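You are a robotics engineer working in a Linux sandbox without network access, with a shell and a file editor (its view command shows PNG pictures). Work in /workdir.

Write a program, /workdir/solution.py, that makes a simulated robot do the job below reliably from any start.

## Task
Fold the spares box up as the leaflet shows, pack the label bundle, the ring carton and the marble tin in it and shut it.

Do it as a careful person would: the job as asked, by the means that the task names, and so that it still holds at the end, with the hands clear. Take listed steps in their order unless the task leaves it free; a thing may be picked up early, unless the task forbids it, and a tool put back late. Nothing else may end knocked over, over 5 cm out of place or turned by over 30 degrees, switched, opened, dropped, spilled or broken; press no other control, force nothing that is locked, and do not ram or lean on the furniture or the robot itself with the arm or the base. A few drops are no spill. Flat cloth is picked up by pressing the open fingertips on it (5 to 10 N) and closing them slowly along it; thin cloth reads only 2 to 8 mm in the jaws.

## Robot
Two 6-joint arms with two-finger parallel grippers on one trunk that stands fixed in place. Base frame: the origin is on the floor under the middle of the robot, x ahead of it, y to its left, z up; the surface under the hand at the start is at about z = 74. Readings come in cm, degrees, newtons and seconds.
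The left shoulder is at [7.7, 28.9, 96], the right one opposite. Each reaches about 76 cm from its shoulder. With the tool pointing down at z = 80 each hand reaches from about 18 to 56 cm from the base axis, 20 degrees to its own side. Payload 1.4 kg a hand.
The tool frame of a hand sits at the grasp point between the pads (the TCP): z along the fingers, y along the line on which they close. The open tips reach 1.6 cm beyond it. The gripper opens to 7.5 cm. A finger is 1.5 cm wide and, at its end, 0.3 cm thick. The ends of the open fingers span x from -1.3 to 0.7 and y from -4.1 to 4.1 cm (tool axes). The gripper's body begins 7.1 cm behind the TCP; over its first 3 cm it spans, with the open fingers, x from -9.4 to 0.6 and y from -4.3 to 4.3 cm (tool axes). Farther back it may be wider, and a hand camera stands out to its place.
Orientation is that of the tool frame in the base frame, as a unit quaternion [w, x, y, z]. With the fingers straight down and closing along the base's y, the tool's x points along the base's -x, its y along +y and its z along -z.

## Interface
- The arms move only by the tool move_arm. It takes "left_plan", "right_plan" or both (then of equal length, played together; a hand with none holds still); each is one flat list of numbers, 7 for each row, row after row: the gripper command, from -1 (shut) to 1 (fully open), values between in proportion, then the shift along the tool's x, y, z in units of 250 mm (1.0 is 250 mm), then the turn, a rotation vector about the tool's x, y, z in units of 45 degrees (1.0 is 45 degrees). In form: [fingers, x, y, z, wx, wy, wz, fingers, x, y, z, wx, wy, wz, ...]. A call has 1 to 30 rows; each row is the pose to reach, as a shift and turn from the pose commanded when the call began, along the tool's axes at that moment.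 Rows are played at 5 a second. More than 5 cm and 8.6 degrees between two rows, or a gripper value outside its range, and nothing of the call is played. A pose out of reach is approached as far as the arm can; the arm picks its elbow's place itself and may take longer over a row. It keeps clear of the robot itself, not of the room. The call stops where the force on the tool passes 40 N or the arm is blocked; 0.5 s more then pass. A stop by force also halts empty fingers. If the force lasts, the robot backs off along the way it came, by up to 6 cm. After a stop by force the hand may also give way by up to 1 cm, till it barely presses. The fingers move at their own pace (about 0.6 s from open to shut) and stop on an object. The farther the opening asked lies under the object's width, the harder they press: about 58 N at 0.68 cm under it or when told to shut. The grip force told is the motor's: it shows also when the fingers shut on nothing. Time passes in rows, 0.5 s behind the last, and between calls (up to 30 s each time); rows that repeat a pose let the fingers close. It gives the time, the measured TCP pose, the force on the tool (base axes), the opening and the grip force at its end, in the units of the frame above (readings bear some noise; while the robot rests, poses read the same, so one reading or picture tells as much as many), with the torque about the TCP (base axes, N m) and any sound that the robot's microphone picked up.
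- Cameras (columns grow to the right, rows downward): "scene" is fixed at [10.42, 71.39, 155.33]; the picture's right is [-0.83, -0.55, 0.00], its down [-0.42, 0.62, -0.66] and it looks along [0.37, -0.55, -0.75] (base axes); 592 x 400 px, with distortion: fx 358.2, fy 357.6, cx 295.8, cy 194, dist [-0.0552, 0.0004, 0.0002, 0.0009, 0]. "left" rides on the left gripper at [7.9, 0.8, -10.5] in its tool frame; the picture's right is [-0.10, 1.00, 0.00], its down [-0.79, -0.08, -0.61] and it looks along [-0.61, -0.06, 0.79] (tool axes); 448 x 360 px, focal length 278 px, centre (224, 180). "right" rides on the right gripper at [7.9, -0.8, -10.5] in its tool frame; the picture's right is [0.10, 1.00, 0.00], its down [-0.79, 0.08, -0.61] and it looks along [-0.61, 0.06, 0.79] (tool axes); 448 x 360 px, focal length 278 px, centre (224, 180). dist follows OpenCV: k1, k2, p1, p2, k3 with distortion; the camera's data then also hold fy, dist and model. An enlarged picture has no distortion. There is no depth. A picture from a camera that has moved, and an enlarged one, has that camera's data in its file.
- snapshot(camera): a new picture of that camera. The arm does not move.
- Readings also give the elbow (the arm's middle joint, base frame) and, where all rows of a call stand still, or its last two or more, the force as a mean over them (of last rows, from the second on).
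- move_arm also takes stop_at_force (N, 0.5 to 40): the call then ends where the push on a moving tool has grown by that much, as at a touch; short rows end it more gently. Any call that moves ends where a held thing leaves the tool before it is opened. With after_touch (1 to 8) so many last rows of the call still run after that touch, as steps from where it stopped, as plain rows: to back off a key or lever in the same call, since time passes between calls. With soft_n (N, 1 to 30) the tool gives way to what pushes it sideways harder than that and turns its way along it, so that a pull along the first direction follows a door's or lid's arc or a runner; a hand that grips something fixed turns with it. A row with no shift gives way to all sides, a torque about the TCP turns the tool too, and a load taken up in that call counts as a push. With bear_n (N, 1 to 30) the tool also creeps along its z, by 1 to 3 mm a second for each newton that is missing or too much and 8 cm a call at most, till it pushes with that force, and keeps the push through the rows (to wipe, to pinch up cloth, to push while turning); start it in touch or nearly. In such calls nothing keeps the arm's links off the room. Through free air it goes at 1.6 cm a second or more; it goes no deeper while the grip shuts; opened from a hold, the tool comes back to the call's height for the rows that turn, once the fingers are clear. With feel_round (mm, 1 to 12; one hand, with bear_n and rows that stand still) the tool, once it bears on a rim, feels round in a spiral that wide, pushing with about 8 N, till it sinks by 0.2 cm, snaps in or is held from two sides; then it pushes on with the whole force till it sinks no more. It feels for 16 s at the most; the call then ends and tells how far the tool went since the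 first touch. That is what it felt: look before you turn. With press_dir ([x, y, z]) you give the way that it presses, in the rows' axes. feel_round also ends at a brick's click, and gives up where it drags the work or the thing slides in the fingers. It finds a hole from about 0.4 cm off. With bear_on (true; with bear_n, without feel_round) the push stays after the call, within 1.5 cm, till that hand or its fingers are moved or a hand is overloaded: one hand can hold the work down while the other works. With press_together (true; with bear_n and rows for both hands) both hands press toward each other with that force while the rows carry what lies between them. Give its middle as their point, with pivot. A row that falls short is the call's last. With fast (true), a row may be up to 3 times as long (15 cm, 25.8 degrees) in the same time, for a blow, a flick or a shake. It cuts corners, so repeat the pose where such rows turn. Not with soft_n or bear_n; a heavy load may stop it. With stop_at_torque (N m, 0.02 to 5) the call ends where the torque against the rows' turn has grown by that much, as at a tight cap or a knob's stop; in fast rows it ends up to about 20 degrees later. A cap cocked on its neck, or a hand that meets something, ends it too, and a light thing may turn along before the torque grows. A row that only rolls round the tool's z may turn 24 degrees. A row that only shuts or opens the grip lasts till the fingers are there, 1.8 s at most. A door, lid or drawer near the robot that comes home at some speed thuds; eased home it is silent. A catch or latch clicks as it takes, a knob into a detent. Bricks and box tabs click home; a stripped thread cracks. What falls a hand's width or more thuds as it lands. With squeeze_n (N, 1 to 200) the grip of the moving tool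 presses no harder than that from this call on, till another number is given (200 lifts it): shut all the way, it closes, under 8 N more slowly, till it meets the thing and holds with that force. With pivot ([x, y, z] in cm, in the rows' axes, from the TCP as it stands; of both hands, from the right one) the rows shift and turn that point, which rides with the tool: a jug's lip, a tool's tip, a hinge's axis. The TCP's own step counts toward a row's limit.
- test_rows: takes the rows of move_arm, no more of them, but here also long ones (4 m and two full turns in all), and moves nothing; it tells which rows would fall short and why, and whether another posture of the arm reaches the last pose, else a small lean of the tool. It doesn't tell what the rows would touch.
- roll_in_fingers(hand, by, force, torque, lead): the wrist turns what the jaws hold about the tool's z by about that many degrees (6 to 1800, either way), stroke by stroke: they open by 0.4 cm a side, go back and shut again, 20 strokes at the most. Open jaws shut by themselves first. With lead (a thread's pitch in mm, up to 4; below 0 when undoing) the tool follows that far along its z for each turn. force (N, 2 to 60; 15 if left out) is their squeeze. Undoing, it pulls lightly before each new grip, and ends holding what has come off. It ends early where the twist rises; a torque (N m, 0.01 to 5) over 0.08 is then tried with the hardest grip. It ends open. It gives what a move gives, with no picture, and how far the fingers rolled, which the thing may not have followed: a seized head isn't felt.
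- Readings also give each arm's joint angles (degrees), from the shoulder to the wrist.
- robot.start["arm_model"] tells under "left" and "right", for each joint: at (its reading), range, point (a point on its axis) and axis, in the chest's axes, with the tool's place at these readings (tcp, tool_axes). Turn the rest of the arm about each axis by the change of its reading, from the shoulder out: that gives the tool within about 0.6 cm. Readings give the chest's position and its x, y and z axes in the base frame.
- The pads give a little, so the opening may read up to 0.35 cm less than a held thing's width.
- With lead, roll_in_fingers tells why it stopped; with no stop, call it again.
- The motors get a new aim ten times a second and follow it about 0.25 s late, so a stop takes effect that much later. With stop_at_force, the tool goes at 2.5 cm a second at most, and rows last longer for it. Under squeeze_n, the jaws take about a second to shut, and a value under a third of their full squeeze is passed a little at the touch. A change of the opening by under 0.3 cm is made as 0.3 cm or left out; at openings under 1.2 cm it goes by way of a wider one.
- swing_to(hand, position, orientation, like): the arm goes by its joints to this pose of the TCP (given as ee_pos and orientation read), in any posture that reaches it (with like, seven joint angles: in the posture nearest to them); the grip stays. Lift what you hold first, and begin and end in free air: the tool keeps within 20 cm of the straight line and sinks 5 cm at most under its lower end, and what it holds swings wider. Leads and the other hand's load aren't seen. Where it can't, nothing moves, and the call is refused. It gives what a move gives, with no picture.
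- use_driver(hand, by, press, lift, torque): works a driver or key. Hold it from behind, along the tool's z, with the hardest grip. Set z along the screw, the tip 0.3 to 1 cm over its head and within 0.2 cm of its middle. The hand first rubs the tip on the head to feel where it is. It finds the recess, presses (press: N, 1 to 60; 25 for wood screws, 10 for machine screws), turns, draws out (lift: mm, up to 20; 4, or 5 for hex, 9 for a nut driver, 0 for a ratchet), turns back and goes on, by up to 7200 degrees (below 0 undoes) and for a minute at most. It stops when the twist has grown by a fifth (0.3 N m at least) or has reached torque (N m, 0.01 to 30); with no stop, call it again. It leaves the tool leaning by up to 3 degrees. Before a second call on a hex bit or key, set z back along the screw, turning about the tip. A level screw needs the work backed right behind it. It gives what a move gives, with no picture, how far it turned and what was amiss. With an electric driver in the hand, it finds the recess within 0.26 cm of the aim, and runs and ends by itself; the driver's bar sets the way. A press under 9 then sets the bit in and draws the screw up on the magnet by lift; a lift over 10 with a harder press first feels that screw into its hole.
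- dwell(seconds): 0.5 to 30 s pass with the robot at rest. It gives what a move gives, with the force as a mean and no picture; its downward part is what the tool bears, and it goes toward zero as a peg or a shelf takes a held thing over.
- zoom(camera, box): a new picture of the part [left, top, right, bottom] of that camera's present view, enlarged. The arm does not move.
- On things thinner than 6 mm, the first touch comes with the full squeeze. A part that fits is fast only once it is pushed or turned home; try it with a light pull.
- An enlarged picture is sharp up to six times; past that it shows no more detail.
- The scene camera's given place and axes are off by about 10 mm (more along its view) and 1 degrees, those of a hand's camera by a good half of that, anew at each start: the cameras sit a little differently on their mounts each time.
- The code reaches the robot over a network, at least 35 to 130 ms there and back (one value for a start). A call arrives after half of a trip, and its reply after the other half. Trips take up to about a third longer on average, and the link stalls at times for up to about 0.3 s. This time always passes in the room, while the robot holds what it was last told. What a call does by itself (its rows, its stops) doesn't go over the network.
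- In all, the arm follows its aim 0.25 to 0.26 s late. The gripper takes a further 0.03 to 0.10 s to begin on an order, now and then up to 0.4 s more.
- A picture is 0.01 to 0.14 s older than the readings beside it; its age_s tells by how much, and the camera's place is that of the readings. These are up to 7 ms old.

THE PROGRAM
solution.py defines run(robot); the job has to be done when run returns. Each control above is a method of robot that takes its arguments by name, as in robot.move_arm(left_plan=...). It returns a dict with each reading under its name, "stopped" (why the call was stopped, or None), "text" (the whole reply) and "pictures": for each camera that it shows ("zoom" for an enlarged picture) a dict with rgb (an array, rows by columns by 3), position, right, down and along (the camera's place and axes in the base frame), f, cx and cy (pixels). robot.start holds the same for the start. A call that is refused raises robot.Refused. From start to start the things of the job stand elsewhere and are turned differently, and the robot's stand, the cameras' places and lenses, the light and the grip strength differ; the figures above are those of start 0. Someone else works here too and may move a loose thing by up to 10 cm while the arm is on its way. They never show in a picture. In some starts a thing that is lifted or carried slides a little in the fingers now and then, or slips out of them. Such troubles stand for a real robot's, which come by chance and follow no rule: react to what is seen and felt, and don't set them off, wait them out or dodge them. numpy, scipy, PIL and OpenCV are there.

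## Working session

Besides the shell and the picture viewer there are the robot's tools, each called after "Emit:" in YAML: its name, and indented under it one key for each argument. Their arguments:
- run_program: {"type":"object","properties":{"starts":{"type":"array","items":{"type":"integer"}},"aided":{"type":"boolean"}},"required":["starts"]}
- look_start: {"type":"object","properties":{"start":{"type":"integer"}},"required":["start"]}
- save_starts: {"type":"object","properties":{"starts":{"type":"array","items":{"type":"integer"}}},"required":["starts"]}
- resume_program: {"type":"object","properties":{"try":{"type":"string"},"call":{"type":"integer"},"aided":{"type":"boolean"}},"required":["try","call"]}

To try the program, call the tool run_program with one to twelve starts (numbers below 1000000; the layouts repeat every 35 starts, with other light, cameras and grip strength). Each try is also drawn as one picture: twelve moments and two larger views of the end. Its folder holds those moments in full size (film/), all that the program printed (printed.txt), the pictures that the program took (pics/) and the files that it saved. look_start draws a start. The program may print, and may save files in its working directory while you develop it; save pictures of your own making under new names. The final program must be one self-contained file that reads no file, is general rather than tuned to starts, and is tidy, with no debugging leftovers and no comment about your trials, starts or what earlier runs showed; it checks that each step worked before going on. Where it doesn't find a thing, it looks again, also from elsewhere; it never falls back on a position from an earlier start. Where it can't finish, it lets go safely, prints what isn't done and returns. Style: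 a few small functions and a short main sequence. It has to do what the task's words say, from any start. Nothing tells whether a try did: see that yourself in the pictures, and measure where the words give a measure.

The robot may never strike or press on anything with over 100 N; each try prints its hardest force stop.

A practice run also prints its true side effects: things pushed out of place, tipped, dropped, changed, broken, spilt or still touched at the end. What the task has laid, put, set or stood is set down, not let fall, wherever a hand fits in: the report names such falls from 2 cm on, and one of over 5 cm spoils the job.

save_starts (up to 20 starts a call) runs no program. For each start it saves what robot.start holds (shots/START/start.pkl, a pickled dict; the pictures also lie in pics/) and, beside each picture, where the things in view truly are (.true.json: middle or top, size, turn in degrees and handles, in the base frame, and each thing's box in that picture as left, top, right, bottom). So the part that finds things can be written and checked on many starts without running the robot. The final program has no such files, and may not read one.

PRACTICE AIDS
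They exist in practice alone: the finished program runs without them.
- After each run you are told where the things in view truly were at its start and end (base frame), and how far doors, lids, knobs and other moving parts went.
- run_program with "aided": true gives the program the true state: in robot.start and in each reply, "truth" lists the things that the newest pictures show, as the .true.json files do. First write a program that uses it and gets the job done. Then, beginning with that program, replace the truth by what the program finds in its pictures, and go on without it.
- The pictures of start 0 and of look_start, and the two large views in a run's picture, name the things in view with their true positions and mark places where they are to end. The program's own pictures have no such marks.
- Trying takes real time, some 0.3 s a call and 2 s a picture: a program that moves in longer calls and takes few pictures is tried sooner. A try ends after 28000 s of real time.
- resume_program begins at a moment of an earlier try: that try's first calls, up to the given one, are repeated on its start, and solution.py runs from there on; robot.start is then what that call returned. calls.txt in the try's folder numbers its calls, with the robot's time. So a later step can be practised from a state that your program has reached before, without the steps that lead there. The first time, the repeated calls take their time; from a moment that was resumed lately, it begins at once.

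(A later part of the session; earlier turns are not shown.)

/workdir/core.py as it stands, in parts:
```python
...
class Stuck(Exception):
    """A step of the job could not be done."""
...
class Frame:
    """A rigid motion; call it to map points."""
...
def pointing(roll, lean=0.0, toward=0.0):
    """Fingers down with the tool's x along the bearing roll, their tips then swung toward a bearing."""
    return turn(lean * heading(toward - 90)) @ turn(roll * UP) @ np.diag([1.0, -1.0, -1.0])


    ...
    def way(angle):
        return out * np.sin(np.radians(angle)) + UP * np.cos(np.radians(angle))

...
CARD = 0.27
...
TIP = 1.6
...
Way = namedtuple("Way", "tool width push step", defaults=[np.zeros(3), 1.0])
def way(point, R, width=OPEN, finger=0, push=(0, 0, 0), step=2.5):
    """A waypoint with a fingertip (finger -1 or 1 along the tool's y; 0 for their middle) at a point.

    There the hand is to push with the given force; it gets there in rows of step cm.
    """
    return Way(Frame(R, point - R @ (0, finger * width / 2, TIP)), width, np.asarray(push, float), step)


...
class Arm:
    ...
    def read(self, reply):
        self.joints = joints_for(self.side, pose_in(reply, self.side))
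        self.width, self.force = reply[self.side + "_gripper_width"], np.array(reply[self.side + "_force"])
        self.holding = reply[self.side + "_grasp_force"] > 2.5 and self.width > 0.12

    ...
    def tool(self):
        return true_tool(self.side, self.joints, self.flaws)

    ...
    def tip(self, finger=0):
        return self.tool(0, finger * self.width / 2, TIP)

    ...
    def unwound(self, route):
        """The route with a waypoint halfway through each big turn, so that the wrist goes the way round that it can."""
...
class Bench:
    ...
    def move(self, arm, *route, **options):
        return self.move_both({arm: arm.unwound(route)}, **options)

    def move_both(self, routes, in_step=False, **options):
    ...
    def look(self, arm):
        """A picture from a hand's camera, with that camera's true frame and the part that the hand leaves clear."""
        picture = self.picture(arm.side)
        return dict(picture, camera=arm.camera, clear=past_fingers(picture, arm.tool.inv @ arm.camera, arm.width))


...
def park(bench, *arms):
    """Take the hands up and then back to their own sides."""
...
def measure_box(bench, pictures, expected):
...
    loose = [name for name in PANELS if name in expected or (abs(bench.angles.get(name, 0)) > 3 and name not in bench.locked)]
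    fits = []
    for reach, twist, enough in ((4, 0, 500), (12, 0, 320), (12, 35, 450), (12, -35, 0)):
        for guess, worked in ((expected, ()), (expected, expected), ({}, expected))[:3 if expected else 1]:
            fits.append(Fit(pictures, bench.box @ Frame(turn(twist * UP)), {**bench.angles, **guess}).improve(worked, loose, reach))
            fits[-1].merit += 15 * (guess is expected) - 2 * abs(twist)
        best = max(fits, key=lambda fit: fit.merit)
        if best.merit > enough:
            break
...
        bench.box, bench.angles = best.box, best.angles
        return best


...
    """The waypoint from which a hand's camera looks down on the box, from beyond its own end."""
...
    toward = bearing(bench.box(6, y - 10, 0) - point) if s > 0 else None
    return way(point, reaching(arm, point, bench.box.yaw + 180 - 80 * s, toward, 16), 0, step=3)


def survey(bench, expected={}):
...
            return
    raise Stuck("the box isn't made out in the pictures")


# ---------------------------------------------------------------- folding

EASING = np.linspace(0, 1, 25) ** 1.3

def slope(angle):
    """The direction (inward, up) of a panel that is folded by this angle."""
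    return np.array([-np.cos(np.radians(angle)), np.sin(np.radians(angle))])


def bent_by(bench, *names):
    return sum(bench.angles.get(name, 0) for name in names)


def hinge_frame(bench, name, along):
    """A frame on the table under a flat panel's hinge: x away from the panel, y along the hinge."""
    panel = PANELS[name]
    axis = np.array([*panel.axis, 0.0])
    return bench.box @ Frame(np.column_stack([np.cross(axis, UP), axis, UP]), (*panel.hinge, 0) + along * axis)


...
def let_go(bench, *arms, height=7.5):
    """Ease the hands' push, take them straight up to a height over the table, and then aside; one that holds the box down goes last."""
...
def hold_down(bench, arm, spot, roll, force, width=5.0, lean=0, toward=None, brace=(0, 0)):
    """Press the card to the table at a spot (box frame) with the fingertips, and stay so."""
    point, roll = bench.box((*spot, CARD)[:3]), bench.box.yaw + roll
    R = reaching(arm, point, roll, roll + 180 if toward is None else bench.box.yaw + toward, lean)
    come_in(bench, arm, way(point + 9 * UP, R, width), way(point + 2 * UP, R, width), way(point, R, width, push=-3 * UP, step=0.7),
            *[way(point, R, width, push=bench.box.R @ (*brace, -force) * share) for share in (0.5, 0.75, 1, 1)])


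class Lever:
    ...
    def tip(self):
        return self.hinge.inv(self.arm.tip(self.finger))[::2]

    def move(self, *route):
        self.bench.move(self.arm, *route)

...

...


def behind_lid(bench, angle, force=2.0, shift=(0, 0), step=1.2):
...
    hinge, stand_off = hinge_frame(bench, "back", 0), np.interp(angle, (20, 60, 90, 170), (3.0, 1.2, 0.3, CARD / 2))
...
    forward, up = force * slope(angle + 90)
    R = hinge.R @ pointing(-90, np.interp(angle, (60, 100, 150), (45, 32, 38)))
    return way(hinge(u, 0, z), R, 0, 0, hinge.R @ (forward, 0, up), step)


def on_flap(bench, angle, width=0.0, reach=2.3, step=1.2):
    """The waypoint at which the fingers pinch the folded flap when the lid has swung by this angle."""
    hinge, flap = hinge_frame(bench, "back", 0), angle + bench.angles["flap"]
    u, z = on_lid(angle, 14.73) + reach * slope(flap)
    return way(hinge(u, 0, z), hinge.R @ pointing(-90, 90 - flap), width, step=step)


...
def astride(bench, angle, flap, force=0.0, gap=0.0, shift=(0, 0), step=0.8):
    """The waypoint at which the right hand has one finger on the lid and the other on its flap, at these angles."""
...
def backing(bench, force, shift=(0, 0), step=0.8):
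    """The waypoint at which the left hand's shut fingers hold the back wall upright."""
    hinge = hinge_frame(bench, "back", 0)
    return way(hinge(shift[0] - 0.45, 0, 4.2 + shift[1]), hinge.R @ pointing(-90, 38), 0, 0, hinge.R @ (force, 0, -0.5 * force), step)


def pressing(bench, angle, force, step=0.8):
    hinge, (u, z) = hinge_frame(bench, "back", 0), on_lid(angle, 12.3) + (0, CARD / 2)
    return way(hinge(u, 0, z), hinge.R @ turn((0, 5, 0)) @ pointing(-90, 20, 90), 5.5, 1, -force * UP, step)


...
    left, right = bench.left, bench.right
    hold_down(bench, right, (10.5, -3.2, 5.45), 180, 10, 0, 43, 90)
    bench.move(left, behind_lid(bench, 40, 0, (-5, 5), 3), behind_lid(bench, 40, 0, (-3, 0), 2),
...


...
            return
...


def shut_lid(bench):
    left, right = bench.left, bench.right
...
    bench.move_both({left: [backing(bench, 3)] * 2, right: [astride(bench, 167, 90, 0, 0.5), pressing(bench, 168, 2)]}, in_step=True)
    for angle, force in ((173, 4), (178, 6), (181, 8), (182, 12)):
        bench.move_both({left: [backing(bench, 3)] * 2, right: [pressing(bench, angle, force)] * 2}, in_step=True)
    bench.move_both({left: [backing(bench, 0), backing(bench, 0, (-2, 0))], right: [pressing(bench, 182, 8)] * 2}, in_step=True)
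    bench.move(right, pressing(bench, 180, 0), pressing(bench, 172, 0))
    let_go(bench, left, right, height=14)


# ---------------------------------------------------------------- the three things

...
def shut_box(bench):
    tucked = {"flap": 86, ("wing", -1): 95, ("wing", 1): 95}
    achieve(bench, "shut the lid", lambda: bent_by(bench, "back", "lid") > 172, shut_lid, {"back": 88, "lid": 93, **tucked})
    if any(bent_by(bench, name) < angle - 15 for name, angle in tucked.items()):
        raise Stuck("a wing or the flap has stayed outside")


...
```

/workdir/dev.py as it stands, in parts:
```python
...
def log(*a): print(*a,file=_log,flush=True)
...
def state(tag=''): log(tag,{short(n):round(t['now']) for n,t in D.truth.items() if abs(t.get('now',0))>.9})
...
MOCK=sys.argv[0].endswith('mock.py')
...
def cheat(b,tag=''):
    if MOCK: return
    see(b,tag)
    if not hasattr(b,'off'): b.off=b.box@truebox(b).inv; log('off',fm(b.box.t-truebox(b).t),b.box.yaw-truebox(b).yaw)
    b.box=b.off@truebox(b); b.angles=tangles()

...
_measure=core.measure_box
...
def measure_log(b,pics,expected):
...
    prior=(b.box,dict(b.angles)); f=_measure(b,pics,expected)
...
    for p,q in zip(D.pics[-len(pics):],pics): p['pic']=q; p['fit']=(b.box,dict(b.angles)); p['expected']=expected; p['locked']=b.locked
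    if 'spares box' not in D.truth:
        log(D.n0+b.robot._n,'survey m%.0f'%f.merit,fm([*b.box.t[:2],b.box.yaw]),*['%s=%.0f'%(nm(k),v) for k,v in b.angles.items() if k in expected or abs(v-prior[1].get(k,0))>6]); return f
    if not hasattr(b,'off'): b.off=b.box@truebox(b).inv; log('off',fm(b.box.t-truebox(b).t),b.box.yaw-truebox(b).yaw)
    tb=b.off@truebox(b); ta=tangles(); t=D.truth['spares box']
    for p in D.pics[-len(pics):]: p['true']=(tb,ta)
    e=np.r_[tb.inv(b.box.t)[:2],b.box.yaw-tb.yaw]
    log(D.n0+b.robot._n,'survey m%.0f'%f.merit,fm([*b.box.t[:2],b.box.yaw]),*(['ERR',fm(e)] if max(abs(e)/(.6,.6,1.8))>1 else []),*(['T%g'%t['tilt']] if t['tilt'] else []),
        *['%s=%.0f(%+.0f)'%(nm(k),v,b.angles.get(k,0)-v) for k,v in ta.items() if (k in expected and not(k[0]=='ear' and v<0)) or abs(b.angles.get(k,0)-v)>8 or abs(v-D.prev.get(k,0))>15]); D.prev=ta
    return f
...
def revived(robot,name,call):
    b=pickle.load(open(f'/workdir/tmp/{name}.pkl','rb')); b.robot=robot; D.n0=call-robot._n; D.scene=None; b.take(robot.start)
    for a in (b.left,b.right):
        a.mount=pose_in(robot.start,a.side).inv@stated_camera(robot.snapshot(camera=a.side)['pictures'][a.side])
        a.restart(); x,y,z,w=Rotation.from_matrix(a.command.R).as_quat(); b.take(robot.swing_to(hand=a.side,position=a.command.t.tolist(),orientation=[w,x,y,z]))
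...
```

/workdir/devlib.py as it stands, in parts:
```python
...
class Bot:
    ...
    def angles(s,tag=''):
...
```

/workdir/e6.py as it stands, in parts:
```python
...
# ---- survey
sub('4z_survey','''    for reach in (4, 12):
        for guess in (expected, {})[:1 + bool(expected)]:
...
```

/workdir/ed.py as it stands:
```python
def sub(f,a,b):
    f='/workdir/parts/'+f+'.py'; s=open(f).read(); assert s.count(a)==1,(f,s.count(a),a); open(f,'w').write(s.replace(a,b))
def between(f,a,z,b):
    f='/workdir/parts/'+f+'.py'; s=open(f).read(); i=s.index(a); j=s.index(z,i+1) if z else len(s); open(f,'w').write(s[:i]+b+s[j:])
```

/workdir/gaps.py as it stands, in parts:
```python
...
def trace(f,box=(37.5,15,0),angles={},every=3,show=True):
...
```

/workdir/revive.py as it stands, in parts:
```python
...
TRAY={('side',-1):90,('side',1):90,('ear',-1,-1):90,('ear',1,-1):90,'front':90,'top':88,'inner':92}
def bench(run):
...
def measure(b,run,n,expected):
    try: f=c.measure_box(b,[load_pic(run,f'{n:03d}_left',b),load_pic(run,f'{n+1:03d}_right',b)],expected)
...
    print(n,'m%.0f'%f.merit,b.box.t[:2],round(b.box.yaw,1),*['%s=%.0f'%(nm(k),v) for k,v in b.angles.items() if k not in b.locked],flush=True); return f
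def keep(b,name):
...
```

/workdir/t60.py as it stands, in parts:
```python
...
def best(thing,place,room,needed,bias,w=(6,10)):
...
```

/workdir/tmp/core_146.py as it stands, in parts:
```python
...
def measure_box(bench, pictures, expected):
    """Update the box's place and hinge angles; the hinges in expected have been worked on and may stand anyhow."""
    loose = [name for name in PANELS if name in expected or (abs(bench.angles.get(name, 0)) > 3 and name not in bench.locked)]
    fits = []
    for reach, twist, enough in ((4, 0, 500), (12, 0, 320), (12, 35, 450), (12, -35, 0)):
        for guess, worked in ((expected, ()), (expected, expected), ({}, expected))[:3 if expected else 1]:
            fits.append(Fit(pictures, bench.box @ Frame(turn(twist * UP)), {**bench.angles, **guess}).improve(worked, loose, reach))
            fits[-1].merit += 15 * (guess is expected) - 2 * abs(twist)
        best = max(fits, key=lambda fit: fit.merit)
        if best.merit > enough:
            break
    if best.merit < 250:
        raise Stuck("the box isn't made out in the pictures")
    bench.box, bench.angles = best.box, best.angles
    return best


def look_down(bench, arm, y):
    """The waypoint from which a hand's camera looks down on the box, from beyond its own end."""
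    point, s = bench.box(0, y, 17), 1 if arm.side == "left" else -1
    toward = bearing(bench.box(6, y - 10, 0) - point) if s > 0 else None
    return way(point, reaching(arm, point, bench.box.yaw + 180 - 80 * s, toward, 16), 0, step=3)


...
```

```bash
cd /workdir; python3 - <<'E'
from ed import *
between('6_lid','def on_lid(','def on_flap','''def on_lid(angle, length, wall=90):
    """A place (inward, up from the back wall's hinge) on the lid when it has swung by this angle; the wall goes first, up to wall."""
    return (0, CARD / 2) + 5.29 * slope(min(angle, wall)) + length * slope(angle)


def behind_lid(bench, angle, force=2.0, shift=(0, 0), step=1.2):
    """The waypoint at which the shut fingers hold the lid at this angle from outside; close to its crease if that has gone soft."""
    hinge, stand_off = hinge_frame(bench, "back", 0), np.interp(angle, (20, 60, 90, 170), (3.0, 1.2, 0.3, CARD / 2))
    length, wall = np.interp(angle, (20, 55, 90, 135, 150), (13.2, 12.2, 9.0, 9.0, 7.5)), 90
    if bent_by(bench, "back", "lid") > 65:
        length, wall = 2.8, np.interp(angle, (40, 90, 147), (25, 40, 88))
    u, z = on_lid(angle, length, wall) - stand_off * slope(angle + 90) + shift
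    forward, up = force * slope(angle + 90)
    R = hinge.R @ pointing(-90, np.interp(angle, (60, 100, 150), (45, 32, 38)))
    return way(hinge(u, 0, z), R, 0, 0, hinge.R @ (forward, 0, up), step)


''')
between('6_lid','def shut_lid(',None,'''def tip_lid_over(bench):
    """Swing the lid over the box with the left hand, hand it to the right one, and back the wall with the left."""
    left, right = bench.left, bench.right
    hold_down(bench, right, (10.5, -3.2, 5.45), 180, 10, 0, 43, 90)
    bench.move(left, behind_lid(bench, 40, 0, (-5, 5), 3), behind_lid(bench, 40, 0, (-3, 0), 2),
               *[behind_lid(bench, angle) for angle in (*range(40, 131, 10), 138)])
    bench.move(right, *[Way(Frame(t=bench.box.R @ shift) @ right.tool, 0, np.zeros(3), step)
                        for shift, step in (((0, 0, 0), 0.5), ((1, -3, 3), 1), ((0, -10, 8), 2))])
    bench.move(left, behind_lid(bench, 147))
    bench.move(right, astride(bench, 143, 50, 0, 1, (6, 1.5), 2), astride(bench, 143, 50, 0, 1, (1, 1.5), 1.5), astride(bench, 151, 50, 0, 0.3))
    bench.move(left, behind_lid(bench, 147, 0, (-1, 1.5)), backing(bench, 0, (-3, 4), 1.5), backing(bench, 0, (-3, 0.5), 1.5), backing(bench, 1))


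def tuck_flap(bench):
    """Fold the flap well under and lower the lid; farther under if the flap lands on the front wall."""
    for most in (110, 118, 124):
        for angle, flap, force in ((150, 65, 2), (149, 82, 4), (148, 96, 5.5), (148, most, 7), (156, most, 7), (163, most - 3, 7), (167, 104, 6)):
            bench.move_both({bench.left: [backing(bench, force + 1)] * 2, bench.right: [astride(bench, angle, flap, force)] * 2}, in_step=True)
        if bench.right.tip()[2] < bench.right.goal.tool(0, 0, TIP)[2] + 0.4:
            return
    raise Stuck("the flap doesn't go in")


def shut_lid(bench):
    left, right = bench.left, bench.right
    tip_lid_over(bench)
    tuck_flap(bench)
    bench.move_both({left: [backing(bench, 3)] * 2, right: [astride(bench, 167, 90, 0, 0.5), pressing(bench, 168, 2)]}, in_step=True)
    for angle, force in ((173, 4), (178, 6), (181, 8), (182, 12)):
        bench.move_both({left: [backing(bench, 3)] * 2, right: [pressing(bench, angle, force)] * 2}, in_step=True)
    bench.move_both({left: [backing(bench, 0), backing(bench, 0, (-2, 0))], right: [pressing(bench, 182, 8)] * 2}, in_step=True)
    bench.move(right, pressing(bench, 180, 0), pressing(bench, 172, 0))
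    let_go(bench, left, right, height=14)


''')
sub('4z_survey','''def look_down(bench, arm, y):''','''def look_down(bench, arm, y, height=17):''')
sub('4z_survey','''bench.box(0, y, 17), 1 if''','''bench.box(0, y, height), 1 if''')
between('4z_survey','def survey(',None,'''def survey(bench, expected={}):
    """Look at the box with both hands' cameras, from elsewhere if need be, and update its place and hinge angles."""
    for height, left, right in ((17, 33 if bench.box.t[1] < 9 else 18, -14), (23, 22, -24), (23, 32, -6)):
        views = {bench.left: left, bench.right: right}
        for arm, y in views.items():
            bench.move(arm, look_down(bench, arm, y, height)) if height > 17 else None
        bench.move_both({arm: arm.unwound([look_down(bench, arm, y, height)]) for arm, y in views.items()})
        if measure_box(bench, [bench.look(arm) for arm in views], expected):
            return
    raise Stuck("the box isn't made out in the pictures")


''')
sub('4z_survey','''        for arm, y in views.items():
            bench.move(arm, look_down(bench, arm, y, height)) if height > 17 else None
''','')
sub('4z_survey','''    if best.merit < 250:
        raise Stuck("the box isn't made out in the pictures")
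    bench.box, bench.angles = best.box, best.angles
    return best
''','''    if best.merit > 250:
        bench.box, bench.angles = best.box, best.angles
        return best
''')
sub('4z_survey','''    """Update the box's place and hinge angles; the hinges in expected have been worked on and may stand anyhow."""''','''    """Update the box's place and hinge angles, unless nothing fits; the hinges in expected have been worked on and may stand anyhow."""''')
s=open('dev.py').read()
s=s.replace("f=_measure(b,pics,expected)\n","f=_measure(b,pics,expected)\n    if not f: log('survey LOST'); return f\n").replace("    if MOCK: return\n    prior=","    if MOCK: return True\n    prior=")
open('dev.py','w').write(s)
s=open('revive.py').read()
s=s.replace("    except c.Stuck: print(n,'lost'); return None\n","    except c.Stuck: f=None\n    if not f: print(n,'lost'); return None\n"); open('revive.py','w').write(s)
E
sh build.sh; cat > t96.py <<'E'
from cards import *
import core_146 as old
E
cat > t96.py <<'E'
import sys; sys.path.insert(0,'tmp')
from cards import *
import core
for total in ((33,0),(45,50)):
  A={**TRAY,('wing',-1):97,('wing',1):97,'flap':55,'back':total[0],'lid':total[1]}
  for box in ((38,4,0),(40.3,4,-3)):
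    print(total,box); trace(core.shut_lid,box,A,2,True) if box[0]<39 and total[1]==0 else trace(core.tip_lid_over,box,A,2,True)
def looks(b):
    for h,l,r in ((17,33,-14),(23,22,-24),(23,32,-6)): b.move_both({a:a.unwound([look_down(b,a,y,h)]) for a,y in ((b.left,l),(b.right,r))})
for box in ((38,4,0),(38,15,0),(40.3,4,-3)): trace(looks,box,A,2,True)
E
sed -n 40,60p gaps.py; timeout 550 python3 t96.py
```

```text
    def take(reply):
        for a in (b.left,b.right):
            j=joints_for(a.side,a.goal.tool); a.joints=j-bent(j,a.flaws); a.width=a.goal.width; a.holding=True
        return reply
    b.take=take
    b.move_both({arm: arm.unwound([look_down(b, arm, y)]) for arm, y in {b.left: 33 if box[1] < 9 else 18, b.right: -14}.items()})
    st['on']=True
    try: f(b)
    except Stuck as e: print('Stuck',e)
    if show: print(' '.join(f"{n}:{a[0]:.1f}{a[1][:1]}{a[2][:1]}/{h[0]:.1f}/{x[0]:.1f}{x[1]}"+(f'!{l:.0f}' if l<3 else '') for n,a,h,l,x in out if a[0]<4 or h[0]<3 or l<3 or x[0]<16))
    return out

def brief(f,box,angles={},every=3):
    o=trace(f,box,angles,every,False)
    a=min(o,key=lambda r:r[1]); h=min(o,key=lambda r:r[2]); x=min(o,key=lambda r:r[4])
    return f"arm {a[1][0]:.1f}{a[0][:4]} hand {h[2][0]:.1f}{h[0][:4]} axis {x[4][0]:.1f}{x[4][1]}{x[0][:4]} lim {min(r[3] for r in o):.0f}"
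def walls(b,arm,extra=()):
    """gap of a hand (goal pose) to the tray's walls"""
    T=b.box.inv@arm.goal.tool; P=np.vstack([v@T.R.T+T.t for v in coll.hand(arm.goal.width).values()])
    B=[((-10.3,-8,0),(-10,7.7,5.5)),((10,-8,0),(10.3,7.7,5.5)),((-10.3,-8,0),(10.3,-7.1,5.6)),((-10.3,7.4,0),(-4.2,8.2,5.5)),((4.2,7.4,0),(10.3,8.2,5.5)),*extra]
    return min(np.linalg.norm(np.maximum(np.maximum(np.array(a)-P,P-np.array(c)),0),axis=1).min() for a,c in B)
(33, 0) (38, 4, 0)
tip_lid:0.1fw/3.2/14.8fw
(33, 0) (40.3, 4, -3)
tip_lid:15.0/15.0/35.5hf!1 tip_lid:-0.2fw/3.3/14.6fw
(45, 50) (38, 4, 0)

(45, 50) (40.3, 4, -3)
tip_lid:3.9fw/8.2/18.5fw
```

```bash
cd /workdir; cat > t96.py <<'E'
import sys; sys.path.insert(0,'tmp')
from cards import *
import core
src=open('tmp/parts_146/6_lid.py').read(); ns=dict(vars(core)); exec(src,ns)
A={**TRAY,('wing',-1):97,('wing',1):97,'flap':55,'back':33,'lid':0}
for f in (ns['shut_lid'],core.shut_lid):
    o=trace(f,(38,4,0),A,2,False); print(' '.join(f"{a[0]:.1f}{a[1][:1]}{a[2][:1]}/{h[0]:.1f}/{x[0]:.1f}" for n,a,h,l,x in o[:14]))
E
timeout 550 python3 t96.py; cat > solution.py <<'E'
import sys; sys.path.insert(0,'/workdir')
from dev import *
@guard
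def run(robot):
    b=revived(robot,'b50',440); shut_box(b); park(b,b.left,b.right); state()
E
```

```text
15.0/15.0/45.4 15.0/15.0/35.4 15.0/15.0/29.7 13.4bf/11.5/26.0 13.6wb/10.3/26.1 15.0/15.0/37.0 1.9fw/3.8/16.6 7.2fw/4.9/21.2 13.7fw/12.0/26.5 15.0wf/10.3/26.9 14.5wf/9.2/26.7 14.2wf/8.2/26.6 14.5wf/8.3/27.1 15.0/8.3/28.8
15.0/15.0/45.4 15.0/15.0/35.4 13.4bf/11.5/26.0 13.6wb/10.3/26.1 15.0/15.0/37.1 0.1fw/3.2/14.8 4.8fw/4.0/19.2 11.6fw/11.3/24.8 13.1ff/9.5/24.7 12.2wf/8.3/23.9 11.8ff/7.3/23.5 12.3wf/7.6/24.1 14.2wf/8.3/26.5 15.0/8.2/28.8
```

Emit:
resume_program:
  try: "146_start50"
  call: 440
  aided: true

```text
start 50: the program ran to its end; ended at 1351 s after 108 calls; force stops 0; side effects: none; picture: runs/148_start50/film.png
truly, at the start (base frame, cm): spares box middle [40.2, 4.7, 74.1], turned 16.0 degrees; label bundle middle [63.3, -19.5, 74.9], turned -1.0 degrees; spares box inside top [40.2, 4.9, 74.3], turned 16.0 degrees; ring carton middle [43.7, -21.8, 75.0], turned 45.0 degrees; marble tin middle [28.4, -21.4, 75.0], turned -86.0 degrees; spares box left side middle [27.9, 1.2, 74.1], turned to 0.0 degrees (shut 90.0, open 0.0); spares box left back ear middle [25.0, 11.3, 74.1], turned to 0.0 degrees (shut 90.0, open 0.0); spares box back wall middle [37.3, 14.9, 74.1], turned to -0.0 degrees (shut 90.0, open 0.0); spares box left front ear middle [30.8, -8.9, 74.1], turned to -0.0 degrees (shut 90.0, open 0.0); spares box left lid wing middle [23.2, 21.7, 74.1], turned to 0.0 degrees (shut 90.0, open 0.0); spares box front wall middle [43.1, -5.4, 74.1], turned to -0.0 degrees (shut 90.0, open 0.0); spares box lid middle [34.5, 24.6, 74.1], turned to -0.0 degrees (shut 90.0, open 0.0); spares box wall top middle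 [43.9, -8.3, 74.1], turned to -0.0 degrees (shut 90.0, open 0.0); spares box inner wall middle [44.7, -11.1, 74.1], turned to -0.0 degrees (shut 90.0, open 0.0); spares box right side middle [52.5, 8.3, 74.1], turned to 0.0 degrees (shut 90.0, open 0.0); spares box right back ear middle [49.6, 18.4, 74.1], turned to 0.0 degrees (shut 90.0, open 0.0)
truly, at the end (base frame, cm): spares box middle [35.1, -6.8, 74.1], turned -11.0 degrees; label bundle middle [35.9, -2.1, 75.2], turned -9.0 degrees; spares box inside top [35.2, -6.7, 74.3], turned -11.0 degrees; ring carton middle [39.1, -9.4, 75.3], turned -12.0 degrees; marble tin middle [30.9, -7.5, 75.3], turned -98.0 degrees; spares box wall top middle [33.7, -14.3, 79.5], turned to 89.7 degrees (shut 90.0, open 0.0); spares box front wall middle [33.7, -14.6, 76.8], turned to 89.5 degrees (shut 90.0, open 0.0); spares box inner wall middle [33.8, -13.9, 76.8], turned to 89.5 degrees (shut 90.0, open 0.0); spares box right side middle [45.2, -8.7, 76.8], turned to 89.2 degrees (shut 90.0, open 0.0); spares box left side middle [25.1, -4.9, 76.8], turned to 89.2 degrees (shut 90.0, open 0.0); spares box lid flap middle [37.6, 5.9, 93.8], turned to 65.4 degrees (shut 90.0, open 0.0); spares box lid middle [37.6, 6.1, 85.3], turned to 29.6 degrees (shut 90.0, open 0.0); spares box left lid wing middle [28.0, 6.0, 86.1], turned to 98.5 degrees (shut 90.0, open 0.0); spares box right back ear middle [43.7, -0.7, 76.8], turned to 89.6 degrees (shut 90.0, open 0.0); spares box left back ear middle [29.4, 1.9, 76.8], turned to 90.0 degrees (shut 90.0, open 0.0); spares box back wall middle [37.0, 2.7, 76.1], turned to 47.6 degrees (shut 90.0, open 0.0)
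truly, parts that move: spares box left side turns from 90 (shut) to 0 (open) degrees: 0 at the start, 0 to 89.2 on the way, 89.2 at the end; spares box left back ear turns from 90 (shut) to 0 (open) degrees: 0 at the start, 0 to 91.8 on the way, 90 at the end; spares box back wall turns from 90 (shut) to 0 (open) degrees: -0 at the start, -0 to 90.5 on the way, 47.6 at the end; spares box left front ear turns from 90 (shut) to 0 (open) degrees: -0 at the start, -0 to 89.6 on the way, 89.6 at the end; spares box left lid wing turns from 90 (shut) to 0 (open) degrees: 0 at the start, 0 to 98.7 on the way, 98.5 at the end; spares box front wall turns from 90 (shut) to 0 (open) degrees: -0 at the start, -0 to 90.5 on the way, 89.5 at the end; spares box lid turns from 90 (shut) to 0 (open) degrees: -0 at the start, -0.3 to 56.7 on the way, 29.6 at the end; spares box wall top turns from 90 (shut) to 0 (open) degrees: -0 at the start, -0 to 89.8 on the way, 89.7 at the end
A step was broken off: the arms would meet
A step was broken off: the flap doesn't go in
A step was broken off: the flap doesn't go in
```

```bash
cd /workdir; cut -c1-170 runs/148_start50/log.txt | head -60
```

```text
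445 come_in r 9.9,-3.5,4.8 e-0.6,-0.3,-0.6 F-1,-2,12 w0.0 [38.1,4.5 -4] rs=89 lf=53 wt=90 iw=90 fw=90 rbe=90 lfe=90 bw=31 rlw=99 llw=99
447 tip_lid_o l -0.2,1.3,11.5 e-0.2,-0.2,0.1 F0,2,3 w0.0 ld=47 bw=90 lbe=92
448 tip_lid_o r 10.1,-13.7,12.6 e0.1,-0.2,-0.2 F5,0,-0 w0.0 
449 tip_lid_o l -0.2,1.2,9.9 e-0.2,-0.2,0.1 F-0,-0,3 w0.0 [38.1,4.4 -4] ld=56
STUCK the arms would meet ['ched as far as the arm can: row 15 (row 15: the arm would meet the other arm; short by 0.3 cm and 0.0 degrees)']
model gap (np.float64(-0.6610433269034826), 'fore', 'wrist') l 38.0,6.4,83.9 j-20.7,34.0,102.0,31.7,-35.6,-17.8 r 37.6,-2.5,90.3 j47.2,45.0,60.5,78.1,-27.1,52.4
451 release r -0.1,-7.2,15.1 e-0.1,-0.1,0.1 F-0,-2,0 w7.5 
452 lift_clea r -0.1,-7.3,15.1 e-0.0,-0.1,0.0 F-1,-2,-2 w7.5 
453 lift_clea l -0.6,1.5,10.5 e-0.4,0.3,-1.5 F-1,-1,-2 w0.0 ld=55 ls=89
456 let_go l -1.3,13.3,11.9 e-0.0,0.3,-0.1 F3,0,-0 w0.0 r 0.1,-17.7,15.2 e-0.3,-0.1,0.1 F2,3,0 w7.5 [38.1,4.3 -4] ld=31 bw=50
NOTE broken off
off 0.4,-0.5,0.0 0.6666666666666665
459 survey m347 38.5,3.8,-3.3 top=90(-2) flap=53(+1) inner=90(+2) front=90(+0) e--=90(+0) s-=89(+1) e-+=92(+3) s+=89(+1) back=50(-6) e++=90(+1) lid=30(+15) w+=99(-3) w-=9
460 come_in r 9.9,-3.6,4.8 e-0.6,-0.4,-0.6 F-2,-1,13 w0.0 bw=48
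462 tip_lid_o l -0.2,7.1,7.3 e-0.2,0.2,-0.1 F0,1,2 w0.0 [38.1,4.3 -3] ld=36 bw=89
463 tip_lid_o r 10.0,-13.5,12.6 e0.2,0.0,-0.2 F5,1,-0 w0.0 [38.1,4.3 -4] 
464 tip_lid_o l -0.2,6.0,7.1 e-0.2,0.2,-0.0 F-1,2,3 w0.0 [38.1,3.7 -4] ld=41 bw=90
465 tip_lid_o r -0.1,-7.3,11.5 e-0.1,-1.8,-0.3 F3,1,2 w5.0 [37.5,3.0 -7] lf=113 ld=45 bw=84
466 tip_lid_o l -0.2,8.4,3.9 e-0.2,0.0,-0.3 F0,2,2 w0.0 [37.3,1.2 -8] bw=52 ld=30 lf=60
467 tuck_flap l -0.3,8.1,4.0 e-0.3,-0.2,-0.2 F1,0,-1 w0.0 r -0.6,-4.4,10.7 e-0.6,0.6,-0.7 F4,4,-0 w5.0 [37.2,0.9 -7] 
468 tuck_flap l -0.2,8.1,4.0 e-0.2,-0.3,-0.2 F0,2,-1 w0.0 r -0.8,-2.9,10.4 e-0.8,1.4,-0.8 F2,3,-1 w5.0 
469 tuck_flap l -0.2,7.9,4.1 e-0.2,-0.5,-0.1 F-1,0,-2 w0.0 r -0.8,-2.8,10.4 e-0.8,1.0,-0.6 F3,2,-0 w4.7 [37.2,0.8 -7] bw=54
470 tuck_flap l -0.3,7.5,4.3 e-0.3,-0.9,0.1 F-0,1,-1 w0.0 r -0.9,-1.1,10.2 e-0.9,2.1,-0.6 F3,2,0 w4.4 [37.2,0.6 -7] bw=56
471 tuck_flap l -0.4,7.4,4.3 e-0.4,-1.0,0.1 F1,1,-1 w0.0 r -0.9,-1.7,9.1 e-0.9,2.2,-0.1 F3,3,-0 w4.4 
472 tuck_flap l -0.3,7.4,4.3 e-0.3,-1.0,0.1 F-1,0,-2 w0.0 r -1.1,-2.3,7.7 e-1.1,2.0,-0.0 F2,2,-1 w4.4 [37.2,0.5 -7] 
473 tuck_flap l -0.3,7.4,4.3 e-0.3,-1.0,0.1 F0,1,-2 w0.0 r -0.8,-2.8,7.2 e-0.8,1.8,0.3 F1,1,2 w4.4 
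474 shut_lid l -0.2,7.7,4.3 e-0.2,-0.7,0.1 F-1,0,-1 w0.0 r -0.4,-7.3,7.2 e-0.4,-0.4,-0.7 F-3,-3,0 w5.5 
475 shut_lid l -0.2,7.7,4.3 e-0.2,-0.7,0.1 F1,1,-2 w0.0 r -0.9,-8.0,5.7 e-0.9,-1.0,-1.1 F-1,-0,5 w5.5 
476 shut_lid l -0.2,7.7,4.3 e-0.2,-0.7,0.1 F2,-1,-2 w0.0 r -0.9,-8.0,5.7 e-0.9,-0.9,-0.1 F-1,1,15 w5.5 
477 shut_lid l -0.2,7.7,4.3 e-0.2,-0.7,0.1 F2,1,-1 w0.0 r -1.0,-8.0,5.6 e-1.0,-0.9,0.5 F-2,-0,18 w5.5 
478 shut_lid l -0.5,7.8,4.2 e-0.5,-0.6,-0.0 F3,-1,-1 w0.0 r -1.0,-8.1,5.5 e-1.0,-0.9,0.6 F-3,-0,24 w5.5 bw=55
479 shut_lid l -0.1,10.3,4.2 e-0.1,-0.0,0.0 F-2,-1,-0 w0.0 r -1.0,-8.0,5.6 e-1.0,-0.9,0.7 F-4,-1,20 w5.5 fw=90 bw=47
480 shut_lid r -0.2,-7.2,6.7 e-0.2,-0.1,-0.3 F-0,-1,-2 w5.5 fw=90
481 let_go l -0.3,13.0,13.9 e-0.0,-0.0,-0.1 F4,-0,-0 w0.0 r 0.3,-17.3,13.7 e-0.1,-0.3,-0.3 F3,1,0 w5.5 
484 survey m408 37.3,0.3,-6.7 flap=60(-6) back=48(-4) lid=29(+16) w+=99(-3) w-=99(-1)
485 come_in r 9.8,-3.6,4.8 e-0.7,-0.4,-0.6 F-3,-2,12 w0.0 
487 tip_lid_o l -0.0,7.1,7.1 e-0.0,0.3,-0.2 F-1,2,2 w0.0 ld=36 bw=87
488 tip_lid_o r 10.0,-13.6,12.8 e0.2,-0.1,-0.1 F4,0,1 w0.0 bw=88
489 tip_lid_o l -0.1,6.0,7.0 e-0.1,0.2,-0.1 F1,2,4 w0.0 [37.0,0.0 -7] ld=40 bw=90
490 tip_lid_o r 0.0,-7.5,11.8 e0.0,-2.0,0.0 F3,0,2 w5.0 [36.6,-0.4 -10] lf=112 ld=48 bw=84
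491 tip_lid_o l -0.3,8.4,3.9 e-0.3,0.0,-0.3 F0,1,1 w0.0 bw=75 lbe=90 ld=56
492 tuck_flap l -0.3,8.1,3.9 e-0.3,-0.3,-0.3 F-0,1,-0 w0.0 r -0.2,-4.7,11.1 e-0.2,0.3,-0.3 F2,2,0 w5.0 [36.4,-1.3 -9] bw=65 ld=31 lf=66
493 tuck_flap l -0.2,8.0,4.0 e-0.2,-0.4,-0.2 F-0,1,-1 w0.0 r -0.4,-3.2,10.7 e-0.4,1.2,-0.4 F3,3,0 w5.0 [36.4,-1.6 -9] 
494 tuck_flap l -0.2,7.8,4.1 e-0.2,-0.6,-0.1 F2,2,-1 w0.0 r -0.5,-3.0,10.7 e-0.5,0.8,-0.3 F2,2,1 w4.6 [36.3,-1.8 -10] bw=64
495 tuck_flap l -0.4,7.4,4.3 e-0.4,-1.0,0.1 F-0,1,-1 w0.0 r -0.6,-1.2,10.6 e-0.6,2.0,-0.2 F3,2,-1 w4.2 [36.2,-2.3 -9] 
496 tuck_flap l -0.3,7.3,4.3 e-0.3,-1.0,0.1 F-2,1,-0 w0.0 r -0.9,-1.9,9.3 e-0.9,2.0,0.1 F3,2,-1 w4.2 [36.2,-2.4 -9] 
497 tuck_flap l -0.3,7.3,4.3 e-0.3,-1.0,0.1 F0,0,-1 w0.0 r -0.7,-2.2,8.3 e-0.7,2.1,0.5 F1,2,1 w4.5 
498 tuck_flap l -0.3,7.3,4.3 e-0.3,-1.0,0.1 F1,-0,-2 w0.0 r -0.6,-2.8,7.5 e-0.6,1.8,0.6 F1,1,2 w4.5 
499 tuck_flap l -0.2,7.6,4.3 e-0.2,-0.8,0.1 F2,-0,-2 w0.0 r -0.3,-4.5,10.9 e-0.3,0.5,-0.5 F-3,-2,-1 w4.8 [36.2,-2.5 -9] bw=63
500 tuck_flap l -0.3,7.4,4.3 e-0.3,-0.9,0.1 F-0,1,-1 w0.0 r -0.4,-3.2,10.6 e-0.4,1.1,-0.5 F2,3,-0 w4.8 
501 tuck_flap l -0.3,7.4,4.3 e-0.3,-1.0,0.1 F-0,0,-1 w0.0 r -0.5,-2.9,10.6 e-0.5,0.8,-0.4 F0,1,-0 w4.8 
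502 tuck_flap l -0.3,7.3,4.3 e-0.3,-1.0,0.1 F1,1,-1 w0.0 r -0.9,-1.0,10.3 e-0.9,2.0,-0.4 F2,2,-1 w3.9 
503 tuck_flap l -0.3,7.3,4.4 e-0.3,-1.0,0.2 F1,1,-1 w0.0 r -0.8,-1.8,9.2 e-0.8,1.9,0.1 F3,2,-1 w3.9 [36.2,-2.6 -9] 
504 tuck_flap l -0.3,7.3,4.3 e-0.3,-1.1,0.1 F2,2,0 w0.0 r -0.8,-2.2,8.2 e-0.8,1.9,0.4 F-0,-0,1 w3.9 
505 tuck_flap l -0.3,7.3,4.3 e-0.3,-1.0,0.1 F1,-0,-0 w0.0 r -0.7,-3.0,7.4 e-0.7,1.6,0.5 F-1,0,2 w4.6 
506 tuck_flap l -0.3,7.6,4.3 e-0.3,-0.8,0.1 F-0,-0,-1 w0.0 r -0.2,-4.3,10.9 e-0.2,0.7,-0.5 F-2,-4,0 w4.9 bw=62
507 tuck_flap l -0.3,7.5,4.4 e-0.3,-0.8,0.2 F-1,-0,-2 w0.0 r -0.5,-3.1,10.5 e-0.5,1.3,-0.7 F2,2,-0 w4.9 
508 tuck_flap l -0.4,7.4,4.4 e-0.4,-1.0,0.2 F2,1,-2 w0.0 r -0.1,-2.4,10.5 e-0.1,1.4,-0.5 F1,3,0 w4.6 
509 tuck_flap l -0.4,7.3,4.4 e-0.4,-1.0,0.2 F1,2,-2 w0.0 r -1.0,-0.9,10.2 e-1.0,2.0,-0.5 F2,4,-0 w3.6 [36.2,-2.7 -9] 
510 tuck_flap l -0.4,7.3,4.4 e-0.4,-1.0,0.2 F1,0,-0 w0.0 r -1.0,-1.8,9.1 e-1.0,1.8,-0.1 F2,1,-0 w3.6 
```

```bash
cd /workdir && ls parts tmp/parts_146 && wc -l parts/*.py && diff -r parts tmp/parts_146 | head -300
```

```text
parts:
1_geo.py
2_vis.py
3_ctl.py
4_cal.py
4z_survey.py
5_fold.py
6_lid.py
7_pack.py
8_job.py

tmp/parts_146:
1_geo.py
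2_vis.py
3_ctl.py
4_cal.py
4z_survey.py
5_fold.py
6_lid.py
7_pack.py
8_job.py
  136 parts/1_geo.py
  252 parts/2_vis.py
  212 parts/3_ctl.py
  161 parts/4_cal.py
  142 parts/4z_survey.py
  366 parts/5_fold.py
  138 parts/6_lid.py
  244 parts/7_pack.py
  156 parts/8_job.py
 1807 total
diff -r parts/4z_survey.py tmp/parts_146/4z_survey.py
111c111
<     """Update the box's place and hinge angles, unless nothing fits; the hinges in expected have been worked on and may stand anyhow."""
---
>     """Update the box's place and hinge angles; the hinges in expected have been worked on and may stand anyhow."""
121,123c121,124
<     if best.merit > 250:
<         bench.box, bench.angles = best.box, best.angles
<         return best
---
>     if best.merit < 250:
>         raise Stuck("the box isn't made out in the pictures")
>     bench.box, bench.angles = best.box, best.angles
>     return best
126c127
< def look_down(bench, arm, y, height=17):
---
> def look_down(bench, arm, y):
128c129
<     point, s = bench.box(0, y, height), 1 if arm.side == "left" else -1
---
>     point, s = bench.box(0, y, 17), 1 if arm.side == "left" else -1
134,140c135,138
<     """Look at the box with both hands' cameras, from elsewhere if need be, and update its place and hinge angles."""
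<     for height, left, right in ((17, 33 if bench.box.t[1] < 9 else 18, -14), (23, 22, -24), (23, 32, -6)):
<         views = {bench.left: left, bench.right: right}
<         bench.move_both({arm: arm.unwound([look_down(bench, arm, y, height)]) for arm, y in views.items()})
<         if measure_box(bench, [bench.look(arm) for arm in views], expected):
<             return
<     raise Stuck("the box isn't made out in the pictures")
---
>     """Look at the box with both hands' cameras, and update its place and hinge angles."""
>     views = {bench.left: 33 if bench.box.t[1] < 9 else 18, bench.right: -14}
>     bench.move_both({arm: arm.unwound([look_down(bench, arm, y)]) for arm, y in views.items()})
>     measure_box(bench, [bench.look(arm) for arm in views], expected)
diff -r parts/6_lid.py tmp/parts_146/6_lid.py
43,45c43,45
< def on_lid(angle, length, wall=90):
<     """A place (inward, up from the back wall's hinge) on the lid when it has swung by this angle; the wall goes first, up to wall."""
<     return (0, CARD / 2) + 5.29 * slope(min(angle, wall)) + length * slope(angle)
---
> def on_lid(angle, length):
>     """A place (inward, up from the back wall's hinge) on the lid when it has swung by this angle; the wall goes first."""
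>     return (0, CARD / 2) + 5.29 * slope(min(angle, 90)) + length * slope(angle)
49c49
<     """The waypoint at which the shut fingers hold the lid at this angle from outside; close to its crease if that has gone soft."""
---
>     """The waypoint at which the shut fingers hold the lid at this angle from outside."""
51,54c51,52
<     length, wall = np.interp(angle, (20, 55, 90, 135, 150), (13.2, 12.2, 9.0, 9.0, 7.5)), 90
<     if bent_by(bench, "back", "lid") > 65:
<         length, wall = 2.8, np.interp(angle, (40, 90, 147), (25, 40, 88))
<     u, z = on_lid(angle, length, wall) - stand_off * slope(angle + 90) + shift
---
>     length = np.interp(angle, (20, 55, 90, 135, 150), (13.2, 12.2, 9.0, 9.0, 7.5))
>     u, z = on_lid(angle, length) - stand_off * slope(angle + 90) + shift
104,105c102
< def tip_lid_over(bench):
<     """Swing the lid over the box with the left hand, hand it to the right one, and back the wall with the left."""
---
> def shut_lid(bench):
109,130c106,115
<                *[behind_lid(bench, angle) for angle in (*range(40, 131, 10), 138)])
<     bench.move(right, *[Way(Frame(t=bench.box.R @ shift) @ right.tool, 0, np.zeros(3), step)
<                         for shift, step in (((0, 0, 0), 0.5), ((1, -3, 3), 1), ((0, -10, 8), 2))])
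<     bench.move(left, behind_lid(bench, 147))
<     bench.move(right, astride(bench, 143, 50, 0, 1, (6, 1.5), 2), astride(bench, 143, 50, 0, 1, (1, 1.5), 1.5), astride(bench, 151, 50, 0, 0.3))
<     bench.move(left, behind_lid(bench, 147, 0, (-1, 1.5)), backing(bench, 0, (-3, 4), 1.5), backing(bench, 0, (-3, 0.5), 1.5), backing(bench, 1))
< 
< 
< def tuck_flap(bench):
<     """Fold the flap well under and lower the lid; farther under if the flap lands on the front wall."""
<     for most in (110, 118, 124):
<         for angle, flap, force in ((150, 65, 2), (149, 82, 4), (148, 96, 5.5), (148, most, 7), (156, most, 7), (163, most - 3, 7), (167, 104, 6)):
<             bench.move_both({bench.left: [backing(bench, force + 1)] * 2, bench.right: [astride(bench, angle, flap, force)] * 2}, in_step=True)
<         if bench.right.tip()[2] < bench.right.goal.tool(0, 0, TIP)[2] + 0.4:
<             return
<     raise Stuck("the flap doesn't go in")
< 
< 
< def shut_lid(bench):
<     left, right = bench.left, bench.right
<     tip_lid_over(bench)
<     tuck_flap(bench)
---
>                *[behind_lid(bench, angle) for angle in range(40, 101, 10)])
>     bench.move(left, *[behind_lid(bench, angle) for angle in (110, 120, 130, 138)])
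>     here = right.tool
>     bench.move(right, Way(here, 0, np.zeros(3), 0.5), Way(Frame(t=bench.box.R @ (1, -3, 3)) @ here, 0, np.zeros(3), 1),
>                Way(Frame(t=bench.box.R @ (0, -10, 8)) @ here, 0, np.zeros(3), 2))
>     bench.move(left, *[behind_lid(bench, angle) for angle in (146, 152)])
>     bench.move(right, astride(bench, 150, 50, 0, 1, (6, 1.5), 2), astride(bench, 150, 50, 0, 1, (1, 1.5), 1.5), astride(bench, 156, 50, 0, 0.3))
>     bench.move(left, behind_lid(bench, 152, 0, (-1, 1.5)), backing(bench, 0, (-3, 4), 1.5), backing(bench, 0, (-3, 0.5), 1.5), backing(bench, 1))
>     for angle, flap, force in ((156, 65, 2), (156, 80, 4), (157, 92, 5.5), (159, 104, 7), (163, 104, 7), (167, 102, 6)):
>         bench.move_both({left: [backing(bench, force + 1)] * 2, right: [astride(bench, angle, flap, force)] * 2}, in_step=True)
137,138d121
< 
< 
```

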